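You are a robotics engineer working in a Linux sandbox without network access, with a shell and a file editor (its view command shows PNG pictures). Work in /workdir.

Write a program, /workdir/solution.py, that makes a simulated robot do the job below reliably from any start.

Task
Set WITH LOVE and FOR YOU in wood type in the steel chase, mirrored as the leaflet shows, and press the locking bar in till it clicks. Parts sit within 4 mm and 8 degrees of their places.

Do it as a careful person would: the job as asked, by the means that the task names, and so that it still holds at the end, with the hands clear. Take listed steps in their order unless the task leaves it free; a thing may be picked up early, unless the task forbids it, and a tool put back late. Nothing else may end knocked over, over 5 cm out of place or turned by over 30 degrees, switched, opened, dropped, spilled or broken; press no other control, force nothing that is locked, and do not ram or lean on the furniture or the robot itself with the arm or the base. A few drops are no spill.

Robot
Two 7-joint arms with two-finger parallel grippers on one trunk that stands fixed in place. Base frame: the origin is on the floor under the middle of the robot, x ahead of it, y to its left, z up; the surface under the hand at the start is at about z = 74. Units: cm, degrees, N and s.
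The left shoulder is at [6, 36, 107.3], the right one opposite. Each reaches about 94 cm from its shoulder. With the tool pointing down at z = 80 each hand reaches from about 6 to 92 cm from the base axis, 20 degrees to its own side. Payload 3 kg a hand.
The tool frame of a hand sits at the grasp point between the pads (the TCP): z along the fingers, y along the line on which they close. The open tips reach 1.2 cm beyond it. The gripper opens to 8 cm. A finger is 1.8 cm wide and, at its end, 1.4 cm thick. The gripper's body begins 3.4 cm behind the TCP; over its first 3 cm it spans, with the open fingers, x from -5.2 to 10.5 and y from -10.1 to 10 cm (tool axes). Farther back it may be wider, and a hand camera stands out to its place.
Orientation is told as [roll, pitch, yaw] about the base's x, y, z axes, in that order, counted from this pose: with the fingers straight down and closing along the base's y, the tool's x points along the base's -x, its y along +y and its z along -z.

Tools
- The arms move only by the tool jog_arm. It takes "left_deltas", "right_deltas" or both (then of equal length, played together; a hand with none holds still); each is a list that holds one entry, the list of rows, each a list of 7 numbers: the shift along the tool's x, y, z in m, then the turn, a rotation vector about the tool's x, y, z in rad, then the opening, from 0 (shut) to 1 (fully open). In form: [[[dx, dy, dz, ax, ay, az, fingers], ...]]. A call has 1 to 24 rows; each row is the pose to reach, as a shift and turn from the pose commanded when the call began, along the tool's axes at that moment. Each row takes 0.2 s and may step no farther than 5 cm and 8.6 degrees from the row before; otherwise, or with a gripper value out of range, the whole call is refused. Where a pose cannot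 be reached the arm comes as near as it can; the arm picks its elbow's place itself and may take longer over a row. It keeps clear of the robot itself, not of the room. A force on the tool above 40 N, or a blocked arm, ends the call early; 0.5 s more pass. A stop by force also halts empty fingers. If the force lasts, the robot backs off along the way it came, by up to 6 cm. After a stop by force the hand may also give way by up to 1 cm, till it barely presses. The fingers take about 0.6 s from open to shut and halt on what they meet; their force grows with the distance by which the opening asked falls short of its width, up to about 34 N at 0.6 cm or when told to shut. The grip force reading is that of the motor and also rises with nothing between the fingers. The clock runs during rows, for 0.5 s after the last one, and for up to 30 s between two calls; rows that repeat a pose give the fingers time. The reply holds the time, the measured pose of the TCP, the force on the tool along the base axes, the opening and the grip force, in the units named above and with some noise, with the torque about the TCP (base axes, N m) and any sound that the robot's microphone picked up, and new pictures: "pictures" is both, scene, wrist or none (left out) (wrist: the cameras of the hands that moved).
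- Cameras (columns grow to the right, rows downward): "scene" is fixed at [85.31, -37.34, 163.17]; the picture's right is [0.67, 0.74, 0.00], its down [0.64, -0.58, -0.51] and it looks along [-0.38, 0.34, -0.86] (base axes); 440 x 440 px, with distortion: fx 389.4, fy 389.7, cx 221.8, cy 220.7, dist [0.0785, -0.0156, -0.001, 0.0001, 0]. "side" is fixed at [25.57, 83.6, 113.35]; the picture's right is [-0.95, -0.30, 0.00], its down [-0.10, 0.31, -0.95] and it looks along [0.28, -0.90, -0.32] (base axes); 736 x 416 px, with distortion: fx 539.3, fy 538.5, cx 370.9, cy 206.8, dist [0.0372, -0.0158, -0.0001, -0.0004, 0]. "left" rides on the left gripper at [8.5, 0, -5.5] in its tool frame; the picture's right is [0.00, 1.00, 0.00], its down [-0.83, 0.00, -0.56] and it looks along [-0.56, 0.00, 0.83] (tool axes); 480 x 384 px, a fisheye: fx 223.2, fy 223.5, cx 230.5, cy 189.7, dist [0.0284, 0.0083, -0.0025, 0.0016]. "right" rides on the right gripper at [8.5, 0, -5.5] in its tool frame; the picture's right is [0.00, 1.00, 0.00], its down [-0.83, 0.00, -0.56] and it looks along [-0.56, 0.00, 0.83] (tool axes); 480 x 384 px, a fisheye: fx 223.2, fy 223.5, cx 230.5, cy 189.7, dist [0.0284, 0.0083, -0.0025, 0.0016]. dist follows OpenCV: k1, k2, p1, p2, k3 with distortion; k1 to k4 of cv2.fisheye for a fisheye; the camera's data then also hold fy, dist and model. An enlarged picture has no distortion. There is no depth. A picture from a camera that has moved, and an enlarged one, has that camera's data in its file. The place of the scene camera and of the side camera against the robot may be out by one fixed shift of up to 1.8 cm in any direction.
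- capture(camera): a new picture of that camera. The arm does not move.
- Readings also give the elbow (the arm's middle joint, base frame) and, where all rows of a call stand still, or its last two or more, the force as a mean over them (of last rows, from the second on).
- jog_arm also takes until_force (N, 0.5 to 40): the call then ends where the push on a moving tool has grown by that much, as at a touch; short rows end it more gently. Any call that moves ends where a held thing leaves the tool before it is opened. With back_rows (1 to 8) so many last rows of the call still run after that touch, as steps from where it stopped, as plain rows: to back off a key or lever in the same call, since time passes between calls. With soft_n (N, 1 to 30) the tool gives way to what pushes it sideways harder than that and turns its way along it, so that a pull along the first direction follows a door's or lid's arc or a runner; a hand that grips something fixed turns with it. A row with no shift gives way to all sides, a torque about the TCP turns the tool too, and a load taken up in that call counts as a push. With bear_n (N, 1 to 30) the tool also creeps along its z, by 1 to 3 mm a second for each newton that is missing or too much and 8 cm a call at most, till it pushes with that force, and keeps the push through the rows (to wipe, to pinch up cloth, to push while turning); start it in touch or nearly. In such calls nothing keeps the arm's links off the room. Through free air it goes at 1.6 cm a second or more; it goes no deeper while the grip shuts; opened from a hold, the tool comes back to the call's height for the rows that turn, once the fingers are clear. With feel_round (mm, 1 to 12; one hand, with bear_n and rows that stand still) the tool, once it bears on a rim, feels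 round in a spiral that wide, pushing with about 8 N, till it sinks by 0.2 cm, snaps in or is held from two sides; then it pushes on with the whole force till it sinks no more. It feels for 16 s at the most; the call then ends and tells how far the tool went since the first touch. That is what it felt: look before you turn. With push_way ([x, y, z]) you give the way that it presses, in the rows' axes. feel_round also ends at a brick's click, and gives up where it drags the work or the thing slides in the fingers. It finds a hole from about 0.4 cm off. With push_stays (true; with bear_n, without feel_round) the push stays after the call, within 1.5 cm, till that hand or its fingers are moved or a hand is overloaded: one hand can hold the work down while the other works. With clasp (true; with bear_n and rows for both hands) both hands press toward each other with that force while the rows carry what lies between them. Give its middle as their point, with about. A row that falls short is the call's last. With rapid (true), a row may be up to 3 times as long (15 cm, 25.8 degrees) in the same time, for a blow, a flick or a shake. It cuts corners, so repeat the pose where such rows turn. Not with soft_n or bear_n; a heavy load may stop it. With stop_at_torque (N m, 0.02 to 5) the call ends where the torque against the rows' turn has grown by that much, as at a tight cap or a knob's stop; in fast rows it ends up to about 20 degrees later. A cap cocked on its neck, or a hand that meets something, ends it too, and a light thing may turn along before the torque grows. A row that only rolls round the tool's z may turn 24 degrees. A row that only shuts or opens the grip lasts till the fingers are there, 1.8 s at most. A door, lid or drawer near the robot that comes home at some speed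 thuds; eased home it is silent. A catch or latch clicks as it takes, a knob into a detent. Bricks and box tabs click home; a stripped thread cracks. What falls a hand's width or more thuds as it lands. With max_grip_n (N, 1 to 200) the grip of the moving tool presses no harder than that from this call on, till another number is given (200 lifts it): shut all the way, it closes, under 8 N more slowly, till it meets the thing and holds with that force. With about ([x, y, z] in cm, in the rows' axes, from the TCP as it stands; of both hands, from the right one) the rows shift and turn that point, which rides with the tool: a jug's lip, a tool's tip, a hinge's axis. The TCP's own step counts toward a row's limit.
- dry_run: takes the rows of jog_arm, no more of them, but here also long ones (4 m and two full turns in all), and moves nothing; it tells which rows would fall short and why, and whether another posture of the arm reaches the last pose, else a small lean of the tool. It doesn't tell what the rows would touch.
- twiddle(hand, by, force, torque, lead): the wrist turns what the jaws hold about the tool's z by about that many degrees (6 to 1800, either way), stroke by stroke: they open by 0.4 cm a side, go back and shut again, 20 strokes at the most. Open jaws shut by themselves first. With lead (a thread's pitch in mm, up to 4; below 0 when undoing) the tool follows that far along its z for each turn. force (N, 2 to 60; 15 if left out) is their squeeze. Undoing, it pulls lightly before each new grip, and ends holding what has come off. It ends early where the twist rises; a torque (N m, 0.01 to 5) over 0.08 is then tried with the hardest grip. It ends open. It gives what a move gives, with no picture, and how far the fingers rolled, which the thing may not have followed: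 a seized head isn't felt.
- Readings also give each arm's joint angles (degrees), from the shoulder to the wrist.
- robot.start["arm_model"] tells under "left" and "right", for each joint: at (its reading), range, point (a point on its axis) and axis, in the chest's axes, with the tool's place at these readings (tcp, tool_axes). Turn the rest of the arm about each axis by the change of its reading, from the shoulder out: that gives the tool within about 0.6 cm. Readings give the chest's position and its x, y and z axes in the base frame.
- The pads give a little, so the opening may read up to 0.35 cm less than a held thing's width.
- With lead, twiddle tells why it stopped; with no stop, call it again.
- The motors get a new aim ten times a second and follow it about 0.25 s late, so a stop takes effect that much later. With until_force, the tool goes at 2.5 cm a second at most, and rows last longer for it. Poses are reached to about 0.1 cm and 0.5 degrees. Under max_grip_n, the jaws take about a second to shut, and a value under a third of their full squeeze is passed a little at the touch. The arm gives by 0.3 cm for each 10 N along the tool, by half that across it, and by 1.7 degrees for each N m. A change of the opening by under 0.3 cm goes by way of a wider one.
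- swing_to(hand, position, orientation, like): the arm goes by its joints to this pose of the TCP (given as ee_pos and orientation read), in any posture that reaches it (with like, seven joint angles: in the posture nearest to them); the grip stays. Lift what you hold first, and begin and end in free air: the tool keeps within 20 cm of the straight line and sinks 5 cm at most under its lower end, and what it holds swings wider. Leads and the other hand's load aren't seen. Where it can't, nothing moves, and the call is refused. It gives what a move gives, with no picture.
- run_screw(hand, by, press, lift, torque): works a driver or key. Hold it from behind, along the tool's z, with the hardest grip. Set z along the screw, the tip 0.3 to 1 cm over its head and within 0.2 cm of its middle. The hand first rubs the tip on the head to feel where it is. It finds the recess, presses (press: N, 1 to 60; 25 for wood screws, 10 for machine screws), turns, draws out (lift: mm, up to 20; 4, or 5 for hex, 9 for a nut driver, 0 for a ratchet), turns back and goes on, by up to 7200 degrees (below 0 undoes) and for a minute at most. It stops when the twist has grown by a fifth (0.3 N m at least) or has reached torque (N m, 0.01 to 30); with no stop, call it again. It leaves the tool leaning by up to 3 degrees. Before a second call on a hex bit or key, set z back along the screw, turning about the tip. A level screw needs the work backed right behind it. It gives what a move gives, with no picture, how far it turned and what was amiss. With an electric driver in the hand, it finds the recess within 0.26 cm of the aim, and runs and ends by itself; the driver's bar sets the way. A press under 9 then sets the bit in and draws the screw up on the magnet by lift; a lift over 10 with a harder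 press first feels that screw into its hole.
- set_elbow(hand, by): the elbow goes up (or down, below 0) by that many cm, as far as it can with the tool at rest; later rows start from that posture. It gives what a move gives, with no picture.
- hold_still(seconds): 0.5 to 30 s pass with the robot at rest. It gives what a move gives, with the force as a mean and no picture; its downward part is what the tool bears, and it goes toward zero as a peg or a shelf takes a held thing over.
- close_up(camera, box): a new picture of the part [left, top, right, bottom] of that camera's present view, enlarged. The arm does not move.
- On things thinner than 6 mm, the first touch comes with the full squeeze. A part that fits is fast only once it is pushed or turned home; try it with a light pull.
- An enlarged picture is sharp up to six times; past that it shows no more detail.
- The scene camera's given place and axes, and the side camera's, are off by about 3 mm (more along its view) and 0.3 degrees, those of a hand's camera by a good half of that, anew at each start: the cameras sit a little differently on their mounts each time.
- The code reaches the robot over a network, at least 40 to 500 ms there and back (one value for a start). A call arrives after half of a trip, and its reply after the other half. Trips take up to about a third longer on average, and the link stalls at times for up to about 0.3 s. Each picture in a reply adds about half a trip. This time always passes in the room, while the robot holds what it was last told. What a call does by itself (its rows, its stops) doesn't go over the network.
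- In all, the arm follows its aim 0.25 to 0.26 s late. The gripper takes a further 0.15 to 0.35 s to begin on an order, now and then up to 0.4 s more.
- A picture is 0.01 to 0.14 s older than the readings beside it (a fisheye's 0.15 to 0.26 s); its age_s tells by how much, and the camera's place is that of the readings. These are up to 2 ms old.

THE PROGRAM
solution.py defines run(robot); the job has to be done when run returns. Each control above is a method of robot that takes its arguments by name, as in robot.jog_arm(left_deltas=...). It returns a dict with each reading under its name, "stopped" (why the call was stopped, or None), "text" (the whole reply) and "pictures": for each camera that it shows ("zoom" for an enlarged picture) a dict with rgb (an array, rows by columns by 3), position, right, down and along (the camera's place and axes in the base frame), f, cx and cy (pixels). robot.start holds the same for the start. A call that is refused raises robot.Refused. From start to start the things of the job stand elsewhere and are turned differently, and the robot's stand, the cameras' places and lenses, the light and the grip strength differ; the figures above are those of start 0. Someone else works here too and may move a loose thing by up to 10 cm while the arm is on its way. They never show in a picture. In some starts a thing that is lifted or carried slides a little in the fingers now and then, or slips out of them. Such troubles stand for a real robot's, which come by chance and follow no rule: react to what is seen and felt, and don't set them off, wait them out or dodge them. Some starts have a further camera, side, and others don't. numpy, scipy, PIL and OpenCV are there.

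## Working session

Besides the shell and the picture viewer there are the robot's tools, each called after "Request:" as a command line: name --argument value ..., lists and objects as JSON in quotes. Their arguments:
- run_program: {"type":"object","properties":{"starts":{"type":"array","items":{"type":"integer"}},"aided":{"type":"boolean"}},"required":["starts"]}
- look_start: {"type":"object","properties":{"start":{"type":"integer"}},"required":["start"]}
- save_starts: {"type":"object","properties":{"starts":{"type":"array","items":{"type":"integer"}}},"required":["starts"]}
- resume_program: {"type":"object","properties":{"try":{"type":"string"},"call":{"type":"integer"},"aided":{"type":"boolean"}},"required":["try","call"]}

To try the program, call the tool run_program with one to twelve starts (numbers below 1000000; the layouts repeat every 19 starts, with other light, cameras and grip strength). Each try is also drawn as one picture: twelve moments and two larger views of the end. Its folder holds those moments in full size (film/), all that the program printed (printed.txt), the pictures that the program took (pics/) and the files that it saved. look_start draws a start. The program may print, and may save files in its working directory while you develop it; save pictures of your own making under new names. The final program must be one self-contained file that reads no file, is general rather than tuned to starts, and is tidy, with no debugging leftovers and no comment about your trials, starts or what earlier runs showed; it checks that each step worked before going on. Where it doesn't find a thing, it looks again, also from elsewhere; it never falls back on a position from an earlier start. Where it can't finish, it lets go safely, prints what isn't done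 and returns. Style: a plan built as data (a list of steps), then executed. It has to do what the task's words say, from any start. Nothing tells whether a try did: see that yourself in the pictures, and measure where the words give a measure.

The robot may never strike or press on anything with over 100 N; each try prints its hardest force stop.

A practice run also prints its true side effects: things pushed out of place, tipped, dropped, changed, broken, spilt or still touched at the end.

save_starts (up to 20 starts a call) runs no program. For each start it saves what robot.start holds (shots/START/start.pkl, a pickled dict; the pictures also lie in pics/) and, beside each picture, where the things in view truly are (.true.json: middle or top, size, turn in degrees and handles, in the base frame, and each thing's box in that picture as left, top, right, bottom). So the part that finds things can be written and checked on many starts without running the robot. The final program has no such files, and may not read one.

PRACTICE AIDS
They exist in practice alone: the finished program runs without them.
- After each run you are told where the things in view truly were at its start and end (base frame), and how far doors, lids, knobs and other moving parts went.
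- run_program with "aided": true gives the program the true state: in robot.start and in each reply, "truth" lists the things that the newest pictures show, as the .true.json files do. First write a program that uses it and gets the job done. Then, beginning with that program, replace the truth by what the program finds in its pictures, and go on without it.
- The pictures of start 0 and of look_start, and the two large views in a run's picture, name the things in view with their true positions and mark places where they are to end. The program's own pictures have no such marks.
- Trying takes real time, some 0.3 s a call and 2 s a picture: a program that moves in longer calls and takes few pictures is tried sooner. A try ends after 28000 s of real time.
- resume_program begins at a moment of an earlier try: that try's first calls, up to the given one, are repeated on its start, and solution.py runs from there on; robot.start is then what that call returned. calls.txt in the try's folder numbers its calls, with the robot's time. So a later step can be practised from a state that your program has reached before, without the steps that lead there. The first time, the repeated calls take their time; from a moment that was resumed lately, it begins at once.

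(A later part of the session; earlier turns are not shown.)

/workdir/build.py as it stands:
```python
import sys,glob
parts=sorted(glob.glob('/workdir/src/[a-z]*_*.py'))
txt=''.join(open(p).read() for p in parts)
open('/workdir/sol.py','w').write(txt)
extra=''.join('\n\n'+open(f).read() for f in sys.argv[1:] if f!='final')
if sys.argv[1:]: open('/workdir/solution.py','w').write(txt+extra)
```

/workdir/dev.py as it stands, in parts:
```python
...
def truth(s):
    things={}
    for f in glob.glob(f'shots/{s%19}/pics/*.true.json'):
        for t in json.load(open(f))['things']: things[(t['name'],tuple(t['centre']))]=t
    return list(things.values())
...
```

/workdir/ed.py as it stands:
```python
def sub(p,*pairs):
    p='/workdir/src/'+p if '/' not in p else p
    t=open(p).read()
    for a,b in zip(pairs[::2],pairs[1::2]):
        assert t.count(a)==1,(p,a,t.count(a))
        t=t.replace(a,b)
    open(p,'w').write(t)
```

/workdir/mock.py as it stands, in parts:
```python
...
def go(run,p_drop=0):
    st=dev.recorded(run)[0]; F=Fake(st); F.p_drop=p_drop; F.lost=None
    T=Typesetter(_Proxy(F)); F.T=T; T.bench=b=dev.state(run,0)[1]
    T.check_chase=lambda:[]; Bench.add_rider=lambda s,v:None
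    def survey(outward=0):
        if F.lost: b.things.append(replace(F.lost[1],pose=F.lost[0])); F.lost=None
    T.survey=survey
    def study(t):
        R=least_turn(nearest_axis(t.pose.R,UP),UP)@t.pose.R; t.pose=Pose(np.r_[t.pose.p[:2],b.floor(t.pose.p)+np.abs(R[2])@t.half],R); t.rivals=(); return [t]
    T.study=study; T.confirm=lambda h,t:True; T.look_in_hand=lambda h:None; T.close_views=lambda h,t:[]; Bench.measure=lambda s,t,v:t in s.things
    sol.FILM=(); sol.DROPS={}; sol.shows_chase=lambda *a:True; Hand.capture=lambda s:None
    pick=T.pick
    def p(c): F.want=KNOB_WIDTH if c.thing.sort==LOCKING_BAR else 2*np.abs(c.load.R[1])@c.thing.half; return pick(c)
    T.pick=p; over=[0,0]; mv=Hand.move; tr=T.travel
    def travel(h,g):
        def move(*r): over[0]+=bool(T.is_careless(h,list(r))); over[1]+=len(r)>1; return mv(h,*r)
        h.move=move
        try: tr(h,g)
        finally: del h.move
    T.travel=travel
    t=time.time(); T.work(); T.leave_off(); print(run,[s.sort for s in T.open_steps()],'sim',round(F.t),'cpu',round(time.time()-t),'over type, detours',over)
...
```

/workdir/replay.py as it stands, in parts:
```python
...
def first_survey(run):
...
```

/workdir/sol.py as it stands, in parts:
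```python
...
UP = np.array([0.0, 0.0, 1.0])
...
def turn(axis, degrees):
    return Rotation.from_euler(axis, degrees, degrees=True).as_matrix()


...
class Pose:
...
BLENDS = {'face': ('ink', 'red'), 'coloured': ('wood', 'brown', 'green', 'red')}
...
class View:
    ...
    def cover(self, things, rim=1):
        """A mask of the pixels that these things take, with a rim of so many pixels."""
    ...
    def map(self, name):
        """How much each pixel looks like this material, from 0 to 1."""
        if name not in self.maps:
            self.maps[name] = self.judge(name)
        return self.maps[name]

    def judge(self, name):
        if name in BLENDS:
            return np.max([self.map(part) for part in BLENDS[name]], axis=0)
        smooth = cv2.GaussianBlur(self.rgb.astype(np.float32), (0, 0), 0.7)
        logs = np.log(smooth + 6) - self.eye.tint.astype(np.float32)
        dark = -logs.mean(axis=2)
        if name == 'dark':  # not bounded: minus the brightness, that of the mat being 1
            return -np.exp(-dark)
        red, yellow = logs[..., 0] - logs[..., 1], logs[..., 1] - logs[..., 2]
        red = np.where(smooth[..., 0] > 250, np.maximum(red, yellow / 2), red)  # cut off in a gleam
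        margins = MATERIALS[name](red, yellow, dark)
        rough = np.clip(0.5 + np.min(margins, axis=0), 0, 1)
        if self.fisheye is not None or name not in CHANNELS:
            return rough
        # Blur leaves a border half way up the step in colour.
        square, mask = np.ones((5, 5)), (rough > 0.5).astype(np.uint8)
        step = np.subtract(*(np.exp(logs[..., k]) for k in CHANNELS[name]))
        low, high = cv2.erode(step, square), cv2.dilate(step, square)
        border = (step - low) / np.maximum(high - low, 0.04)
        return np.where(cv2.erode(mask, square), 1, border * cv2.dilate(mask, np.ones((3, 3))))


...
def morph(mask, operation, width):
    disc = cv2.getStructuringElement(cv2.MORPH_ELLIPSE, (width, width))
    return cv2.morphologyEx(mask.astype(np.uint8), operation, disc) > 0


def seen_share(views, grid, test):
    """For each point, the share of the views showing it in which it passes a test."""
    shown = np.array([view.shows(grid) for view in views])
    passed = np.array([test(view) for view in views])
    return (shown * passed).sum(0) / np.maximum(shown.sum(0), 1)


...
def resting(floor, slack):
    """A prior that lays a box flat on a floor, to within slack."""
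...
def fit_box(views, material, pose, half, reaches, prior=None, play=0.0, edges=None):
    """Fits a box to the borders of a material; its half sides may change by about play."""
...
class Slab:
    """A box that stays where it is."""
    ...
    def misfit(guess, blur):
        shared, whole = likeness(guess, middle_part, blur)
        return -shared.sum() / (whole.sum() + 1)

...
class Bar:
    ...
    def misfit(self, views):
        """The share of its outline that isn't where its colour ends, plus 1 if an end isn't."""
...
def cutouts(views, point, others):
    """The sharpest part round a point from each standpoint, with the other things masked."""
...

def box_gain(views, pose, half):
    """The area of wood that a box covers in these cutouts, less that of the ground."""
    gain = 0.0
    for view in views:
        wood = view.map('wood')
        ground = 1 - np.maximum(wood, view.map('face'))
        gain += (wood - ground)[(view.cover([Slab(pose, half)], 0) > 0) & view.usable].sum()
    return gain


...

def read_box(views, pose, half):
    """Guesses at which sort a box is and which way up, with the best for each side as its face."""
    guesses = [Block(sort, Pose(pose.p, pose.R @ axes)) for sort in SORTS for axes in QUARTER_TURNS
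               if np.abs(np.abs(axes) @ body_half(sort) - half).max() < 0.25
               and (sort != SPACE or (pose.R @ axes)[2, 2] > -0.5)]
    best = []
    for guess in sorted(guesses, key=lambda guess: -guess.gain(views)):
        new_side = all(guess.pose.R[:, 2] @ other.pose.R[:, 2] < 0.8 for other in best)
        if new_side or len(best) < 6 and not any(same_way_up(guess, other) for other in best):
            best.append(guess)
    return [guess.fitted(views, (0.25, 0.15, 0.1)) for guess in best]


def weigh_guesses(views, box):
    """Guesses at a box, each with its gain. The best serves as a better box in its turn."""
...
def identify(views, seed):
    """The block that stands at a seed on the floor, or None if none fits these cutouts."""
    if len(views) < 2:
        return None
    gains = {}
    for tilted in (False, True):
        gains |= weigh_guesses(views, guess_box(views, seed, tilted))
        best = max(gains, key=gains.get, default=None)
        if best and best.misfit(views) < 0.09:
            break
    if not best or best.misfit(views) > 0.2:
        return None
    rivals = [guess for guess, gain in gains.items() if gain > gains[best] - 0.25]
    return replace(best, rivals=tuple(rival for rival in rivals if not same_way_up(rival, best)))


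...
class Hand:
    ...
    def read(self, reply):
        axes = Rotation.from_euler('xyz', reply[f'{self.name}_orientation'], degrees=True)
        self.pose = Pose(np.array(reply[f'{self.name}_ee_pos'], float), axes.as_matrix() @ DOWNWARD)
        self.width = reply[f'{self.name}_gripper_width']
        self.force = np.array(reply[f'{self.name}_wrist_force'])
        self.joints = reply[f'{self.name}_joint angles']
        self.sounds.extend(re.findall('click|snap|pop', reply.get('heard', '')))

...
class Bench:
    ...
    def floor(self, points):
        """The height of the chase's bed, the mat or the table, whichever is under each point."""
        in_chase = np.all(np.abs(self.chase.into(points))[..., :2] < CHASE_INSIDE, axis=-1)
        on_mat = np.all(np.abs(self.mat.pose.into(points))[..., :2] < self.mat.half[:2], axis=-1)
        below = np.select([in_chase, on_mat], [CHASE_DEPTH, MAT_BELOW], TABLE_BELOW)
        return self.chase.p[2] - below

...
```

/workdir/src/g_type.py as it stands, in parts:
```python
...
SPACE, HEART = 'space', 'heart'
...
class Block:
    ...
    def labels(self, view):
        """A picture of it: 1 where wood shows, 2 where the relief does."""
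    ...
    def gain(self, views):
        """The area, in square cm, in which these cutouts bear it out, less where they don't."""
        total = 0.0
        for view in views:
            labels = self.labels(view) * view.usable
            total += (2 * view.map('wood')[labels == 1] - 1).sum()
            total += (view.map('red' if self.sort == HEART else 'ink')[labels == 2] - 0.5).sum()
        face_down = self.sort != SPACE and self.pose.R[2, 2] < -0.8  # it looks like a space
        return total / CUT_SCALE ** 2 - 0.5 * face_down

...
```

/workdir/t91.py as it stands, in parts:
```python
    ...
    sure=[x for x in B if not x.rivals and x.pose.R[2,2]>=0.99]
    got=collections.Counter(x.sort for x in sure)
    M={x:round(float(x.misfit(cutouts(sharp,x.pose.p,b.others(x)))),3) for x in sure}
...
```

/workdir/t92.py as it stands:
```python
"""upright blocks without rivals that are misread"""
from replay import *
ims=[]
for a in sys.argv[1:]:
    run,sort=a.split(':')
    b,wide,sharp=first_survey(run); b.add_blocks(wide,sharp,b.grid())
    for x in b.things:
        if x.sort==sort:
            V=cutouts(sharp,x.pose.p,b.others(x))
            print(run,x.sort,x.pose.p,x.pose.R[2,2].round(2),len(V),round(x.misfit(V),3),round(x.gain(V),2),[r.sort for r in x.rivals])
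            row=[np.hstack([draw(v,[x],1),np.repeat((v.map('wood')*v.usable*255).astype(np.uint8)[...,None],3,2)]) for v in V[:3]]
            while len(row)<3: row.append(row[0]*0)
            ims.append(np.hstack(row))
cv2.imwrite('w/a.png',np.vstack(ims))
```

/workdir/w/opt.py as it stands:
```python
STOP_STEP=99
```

```bash
cd /workdir; cat > w/e.py <<'EOF'
from ed import sub
s=open('src/g_type.py').read()
a=s.index('def box_gain(views'); b=s.index('def read_box(')
sub('g_type.py', s[a:b], '''def box_gain(views, material, pose, half):
    """The area of a material that a box covers in these cutouts, less that of the ground."""
    gain = 0.0
    for view in views:
        solid = view.map(material)
        ground = 1 - np.maximum(solid, view.map('face'))
        gain += (solid - ground)[(view.cover([Slab(pose, half)], 0) > 0) & view.usable].sum()
    return gain


def guess_box(views, material, seed, tilted):
    """The box of about a block's size that best fits a material round a seed on the floor."""
    shapes = [(yaw, np.full(3, 1.1)) for yaw in range(0, 90, 30)]
    shapes += [(yaw, np.array([1.5, 1.1, 1.1])) for yaw in range(15, 180, 45)]
    tilts = [(22, way) for way in range(0, 360, 90)] if tilted else [(0, 0)]
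    boxes = []
    for (yaw, half), (tilt, way) in itertools.product(shapes, tilts):
        pose = Pose(seed + UP * (1.4 if tilt else 1.1),
                    turn('z', yaw + way) @ turn('x', tilt) @ turn('z', -way))
        box = fit_box(views, material, pose, half, (0.9, 0.7),
                      None if tilt else resting(seed[2], 0.07), 0.3)
        boxes.append(fit_box(views, material, *box, (0.5, 0.3, 0.2), None, 0.2))
    return max(boxes, key=lambda box: box_gain(views, material, *box))


''', '''    for tilted in (False, True):
        gains |= weigh_guesses(views, guess_box(views, seed, tilted))
''', '''    for tilted, material in itertools.product((False, True), ('block', 'wood')):
        gains |= weigh_guesses(views, guess_box(views, material, seed, tilted))
''')
sub('c_view.py', '''            return np.max([self.map(part) for part in BLENDS[name]], axis=0)
''', '''            return np.max([self.map(part) for part in BLENDS[name]], axis=0)
        if name == 'block':  # the wood with the letters on it
            return hulls(morph(self.map('wood') > 0.5, cv2.MORPH_OPEN, 3))
''', '''def seen_share(views''', '''def hulls(mask):
    """A mask with each connected part filled out to its convex hull."""
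    filled = np.zeros(mask.shape, np.float32)
    for loop in cv2.findContours(np.uint8(mask), cv2.RETR_EXTERNAL, cv2.CHAIN_APPROX_SIMPLE)[0]:
        cv2.fillConvexPoly(filled, cv2.convexHull(loop), 1)
    return filled


def seen_share(views''')
EOF
PYTHONPATH=. python3 w/e.py; python3 build.py; grep -n "guess_box\|box_gain" sol.py dbg.py
R=($(cd runs; ls -d 03[2345]_*)); N=${#R[@]}; (OMP_NUM_THREADS=1 timeout 560 python3 t91.py ${R[@]:0:N/2} > w/s1.txt 2>&1 & OMP_NUM_THREADS=1 timeout 560 python3 t91.py ${R[@]:N/2} > w/s2.txt 2>&1; wait); cat w/s1.txt w/s2.txt | sed 's/over .125.*//'
```

```text
sol.py:896:def box_gain(views, material, pose, half):
sol.py:906:def guess_box(views, material, seed, tilted):
sol.py:918:    return max(boxes, key=lambda box: box_gain(views, material, *box))
sol.py:952:        gains |= weigh_guesses(views, guess_box(views, material, seed, tilted))
032_start331 8 13s blocks 20 lumps 0 sure 16     
032_start332 9 18s blocks 20 lumps 0 sure 15     
032_start333 10 20s blocks 20 lumps 0 sure 17     
032_start334 11 14s blocks 20 lumps 0 sure 18     
032_start335 12 20s blocks 20 lumps 0 sure 17     
032_start336 13 9s blocks 20 lumps 0 sure 19     
032_start337 14 14s blocks 20 lumps 0 sure 17     
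032_start338 15 10s blocks 20 lumps 0 sure 18     
032_start339 16 14s blocks 20 lumps 0 sure 19     
032_start340 17 14s blocks 19 lumps 1 sure 18     
032_start342 0 14s blocks 20 lumps 0 sure 15   BAD [('space', 'I', 0.056)] 
032_start346 4 15s blocks 19 lumps 1 sure 16     
033_start341 18 11s blocks 20 lumps 0 sure 19     
033_start343 1 10s blocks 20 lumps 0 sure 19     
033_start344 2 10s blocks 20 lumps 0 sure 16     
033_start345 3 9s blocks 20 lumps 0 sure 18     
033_start347 5 20s blocks 20 lumps 0 sure 18     
033_start348 6 15s blocks 20 lumps 0 sure 15     
033_start349 7 21s blocks 19 lumps 1 sure 14     
033_start350 8 18s blocks 19 lumps 1 sure 14     
033_start358 16 11s blocks 20 lumps 0 sure 18     
033_start361 0 22s blocks 20 lumps 0 sure 15     
033_start365 4 17s blocks 20 lumps 0 sure 16     
033_start384 4 9s blocks 20 lumps 0 sure 16     
034_start370 9 9s blocks 20 lumps 0 sure 16     
034_start376 15 11s blocks 20 lumps 0 sure 18     
034_start377 16 20s blocks 20 lumps 0 sure 18     
034_start403 4 16s blocks 19 lumps 1 sure 16     
035_start410 11 14s blocks 20 lumps 0 sure 19     
035_start411 12 18s blocks 20 lumps 0 sure 17     
035_start412 13 16s blocks 20 lumps 0 sure 17     
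035_start413 14 12s blocks 20 lumps 0 sure 18     
035_start414 15 11s blocks 20 lumps 0 sure 18     
035_start415 16 12s blocks 20 lumps 0 sure 19     
035_start416 17 12s blocks 19 lumps 1 sure 17     
035_start417 18 16s blocks 20 lumps 0 sure 18     
035_start418 0 17s blocks 18 lumps 2 sure 14     
035_start419 1 9s blocks 20 lumps 0 sure 19     
035_start420 2 10s blocks 20 lumps 0 sure 16     
035_start421 3 10s blocks 20 lumps 0 sure 18     
```

```bash
cd /workdir; OMP_NUM_THREADS=1 python3 t92.py 032_start342:I 032_start342:space 033_start348:V; python3 -c "
from dev import *
for t in truth(0):
    if t['name'] in ('space block','letter i block'): print(t)"
```

```text
032_start342 I [75.78 -1.68 75.06] 1.0 1 0.056 1.82 []
032_start342 space [ 64.47 -32.83  74.69] -0.0 3 0.051 16.78 []
033_start348 V [ 47.82 -15.09  75.96] 1.0 3 0.148 10.93 []
033_start348 V [ 28.39 -20.19  75.06] 1.0 3 0.183 8.35 ['Y']
{'name': 'letter i block', 'centre': [75.6, 1.1, 74.6], 'size': [1.3, 2.5, 2.3], 'yaw': 73.0, 'tilt': 90, 'foot_top_z': [74.0, 75.3], 'box': [85, 194, 98, 209]}
{'name': 'space block', 'centre': [64.5, -32.9, 74.7], 'size': [1.4, 2.5, 2.0], 'yaw': -151.0, 'tilt': 90, 'foot_top_z': [74.0, 75.4], 'box': [-24, 156, -12, 170]}
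{'name': 'space block', 'centre': [75.7, -1.7, 75.0], 'size': [1.4, 2.5, 2.0], 'yaw': 177.0, 'tilt': 0, 'foot_top_z': [74.0, 76.0], 'box': [73, 197, 86, 208]}
```

View /workdir/w/a.png

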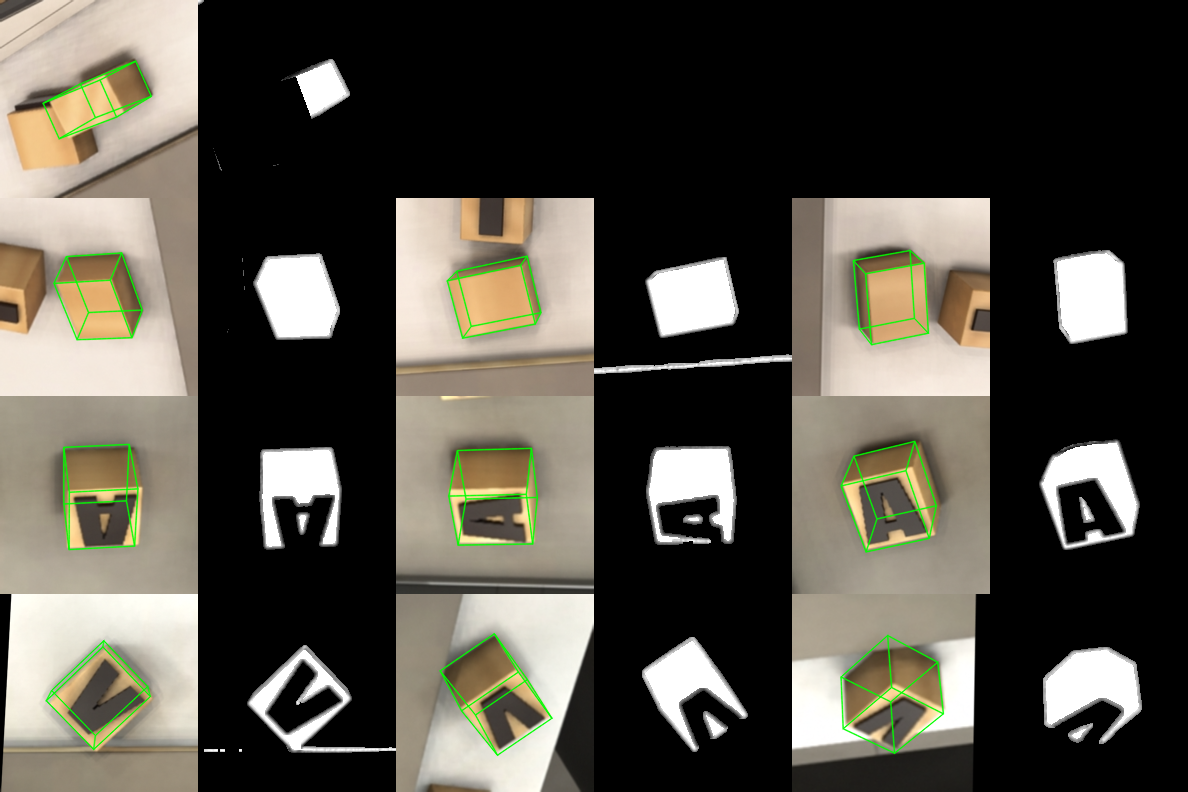

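```bash
cd /workdir; cat > w/e.py <<'EOF'
from ed import sub
sub('g_type.py', '''            labels = self.labels(view) * view.usable
            total += (2 * view.map('wood')[labels == 1] - 1).sum()
            total += (view.map('red' if self.sort == HEART else 'ink')[labels == 2] - 0.5).sum()
''', '''            labels, wood = self.labels(view) * view.usable, view.map('wood')
            relief = np.maximum(view.map('red' if self.sort == HEART else 'ink'),
                                (view.map('block') - wood) / 2)  # ink that gleams isn't dark
            total += (2 * wood[labels == 1] - 1).sum() + (relief[labels == 2] - 0.5).sum()
''')
EOF
PYTHONPATH=. python3 w/e.py; python3 build.py
sed -i "s/got=collections.Counter(x.sort for x in sure)/got=collections.Counter(x.sort for x in B if x.pose.R[2,2]>=0.99)/" t91.py
R=($(cd runs; ls -d 03[2345]_*)); N=${#R[@]}; (OMP_NUM_THREADS=1 timeout 560 python3 t91.py ${R[@]:0:N/2} > w/s1.txt 2>&1 & OMP_NUM_THREADS=1 timeout 560 python3 t91.py ${R[@]:N/2} > w/s2.txt 2>&1; wait); cat w/s1.txt w/s2.txt | sed 's/over .125.*//; s/03._start//; s/blocks //; s/ *$//' | paste - -
```

```text
331 8 13s 20 lumps 0 sure 16	332 9 19s 20 lumps 0 sure 16
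333 10 20s 20 lumps 0 sure 17	334 11 14s 20 lumps 0 sure 19
335 12 20s 20 lumps 0 sure 17	336 13 10s 20 lumps 0 sure 20
337 14 16s 20 lumps 0 sure 18	338 15 11s 20 lumps 0 sure 18
339 16 16s 20 lumps 0 sure 19	340 17 16s 19 lumps 1 sure 18
342 0 15s 20 lumps 0 sure 16   BAD [('space', 'I', 0.056)]	346 4 18s 19 lumps 1 sure 17
341 18 14s 20 lumps 0 sure 20	343 1 10s 20 lumps 0 sure 19
344 2 13s 20 lumps 0 sure 16	345 3 11s 20 lumps 0 sure 19
347 5 23s 20 lumps 0 sure 19	348 6 19s 20 lumps 0 sure 15 SURPLUS {'V': 1}
349 7 22s 19 lumps 1 sure 15	350 8 20s 19 lumps 1 sure 15
358 16 11s 20 lumps 0 sure 19	361 0 22s 20 lumps 0 sure 15
365 4 17s 20 lumps 0 sure 17	384 4 10s 20 lumps 0 sure 17
370 9 9s 20 lumps 0 sure 16	376 15 11s 20 lumps 0 sure 18
377 16 21s 20 lumps 0 sure 19	403 4 20s 19 lumps 1 sure 16
410 11 15s 20 lumps 0 sure 19	411 12 22s 20 lumps 0 sure 17
412 13 18s 20 lumps 0 sure 20	413 14 15s 20 lumps 0 sure 18
414 15 13s 20 lumps 0 sure 18	415 16 14s 20 lumps 0 sure 20
416 17 15s 19 lumps 1 sure 18	417 18 20s 20 lumps 0 sure 19
418 0 20s 18 lumps 2 sure 15	419 1 11s 20 lumps 0 sure 19
420 2 9s 20 lumps 0 sure 16	421 3 10s 20 lumps 0 sure 19
```

```bash
cd /workdir; cat > t96.py <<'EOF'
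from replay import *
b,wide,sharp=first_survey('033_start348')
seed=np.array([48.31,-15.46,74.9]); V=cutouts(sharp,seed+UP,b.things)
g=weigh_guesses(V,guess_box(V,'block',seed,False)); rows=[]
for s in 'AV':
    x=max((x for x in g if x.sort==s),key=g.get); print(s,g[x],x.misfit(V),x.pose.p,[x.gain([v]) for v in V])
    rows.append(np.hstack([np.dstack([(x.labels(v)==1)*1.,v.map('wood'),(x.labels(v)==2)*.6]) for v in V]))
cv2.imwrite('w/a.png',cv2.resize(np.vstack(rows)*255,None,fx=2,fy=2))
EOF
python3 t96.py
```

```text
A 13.156106948852539 0.12754409769335143 [ 47.8  -15.07  75.98] [np.float64(4.302876949310303), np.float64(4.957059383392334), np.float64(3.896169424057007)]
V 13.047456741333008 0.14784263959390864 [ 47.82 -15.1   76.02] [np.float64(4.054164409637451), np.float64(5.057548999786377), np.float64(3.935743808746338)][ WARN:0@4.302] global loadsave.cpp:1063 imwrite_ Unsupported depth image for selected encoder is fallbacked to CV_8U.
```

View /workdir/w/a.png

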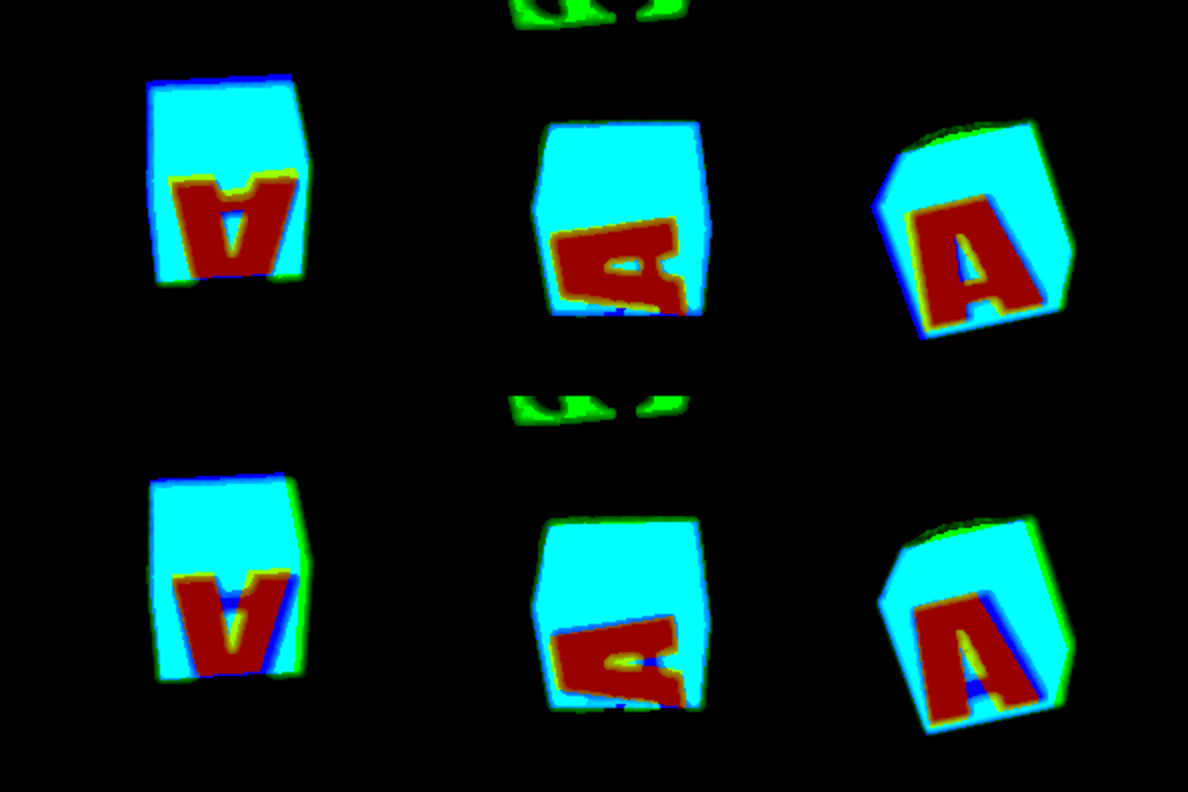

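View /workdir/w/a.png

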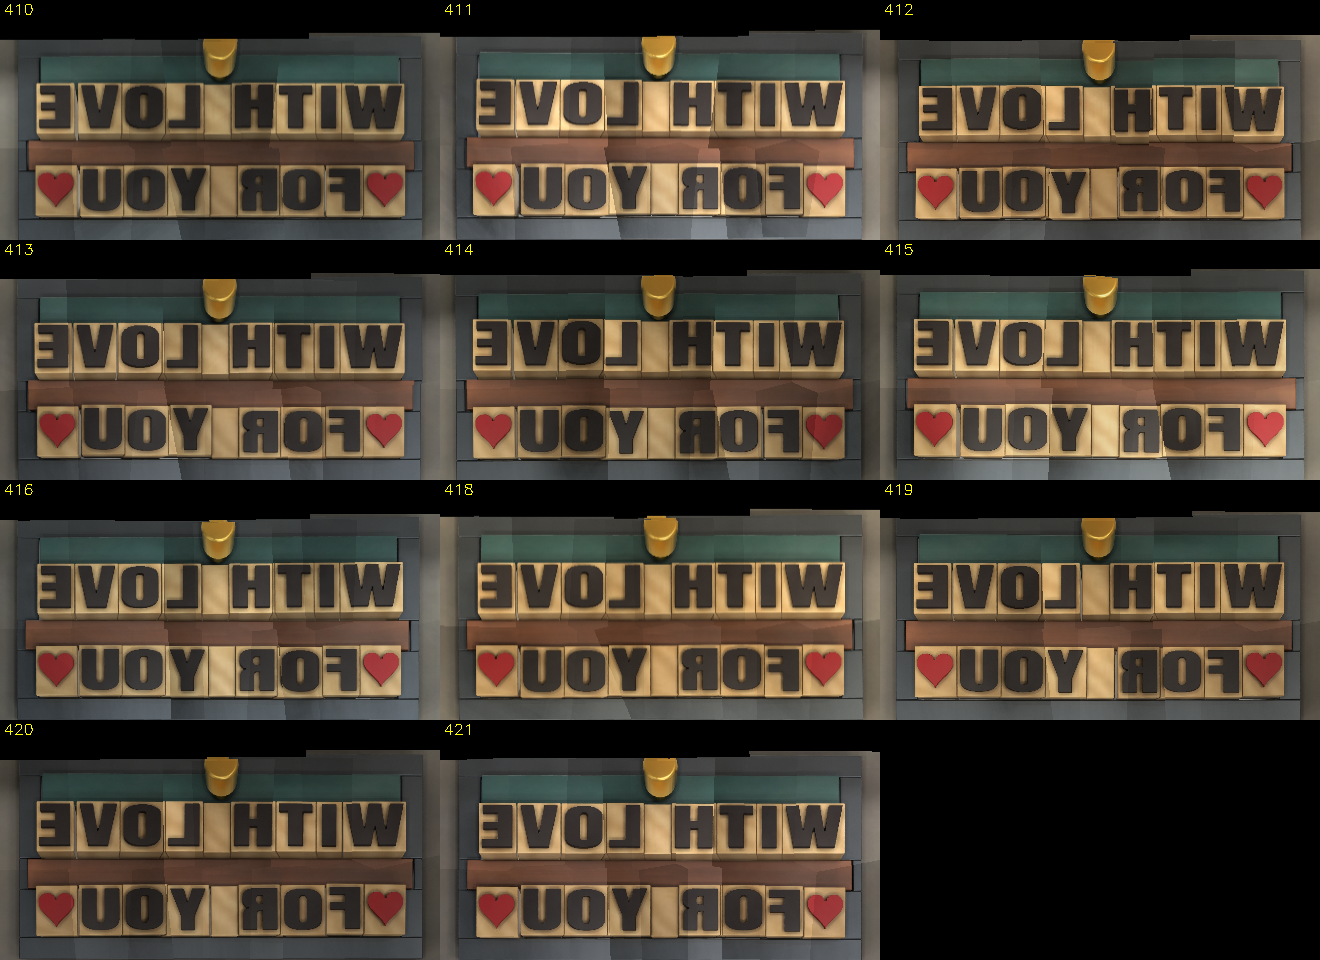

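```bash
cd /workdir; python3 build.py dbg.py w/opt.py; 
python3 - <<'EOF'
s=open('mock.py').read()
s=s.replace("    T.study=study;","""    W=next(t for t in b.things if t.sort=='W'); W.sort='V'; W.rivals=(); ALL=list(b.things); MODE=os.environ['MODE']; st0=study; n=[0]
    def study(t):
        n[0]+=1; t.is_studied=True
        if t is W and MODE=='study': t.sort='W'; print('found by study',n)
        return st0(t)
    def survey(outward=0):
        if b.lumps and W in b.lumps: print('anew',len(b.lumps),n); W.sort='W'; b.things+=b.lumps
        b.lumps=[]
    T.survey=survey; T.inspect_form=lambda:None; T.look_into_place=lambda s:None
    T.study=study;""")
open('mock2.py','w').write(s)
EOF
for m in study anew; do MODE=$m python3 mock2.py 012_start6 2>&1 | grep -i "found\|anew\|error\|trace\|sim " | cut -c1-200; done; python3 build.py final; cmp solution.py w/bak/final_036.py
```

```text
Trouble: no W was found.
anew 20 [17]
012_start6 [] sim 832 cpu 3 over type, detours [0, 6]
Trouble: no W was found.
anew 20 [17]
012_start6 [] sim 832 cpu 3 over type, detours [0, 6]
```

```bash
cd /workdir; python3 build.py dbg.py w/opt.py; sed -i "s/W.rivals=(); ALL/W.rivals=(); print('anew? was studied',W.is_studied); W.is_studied=False; ALL/" mock2.py; MODE=study python3 mock2.py 012_start6 2>&1 | grep -i "found\|anew\|error\|trace\|sim " | cut -c1-200; python3 build.py final; cmp solution.py w/bak/final_036.py
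```

```text
anew? was studied True
found by study [7]
012_start6 [] sim 798 cpu 3 over type, detours [0, 6]
```

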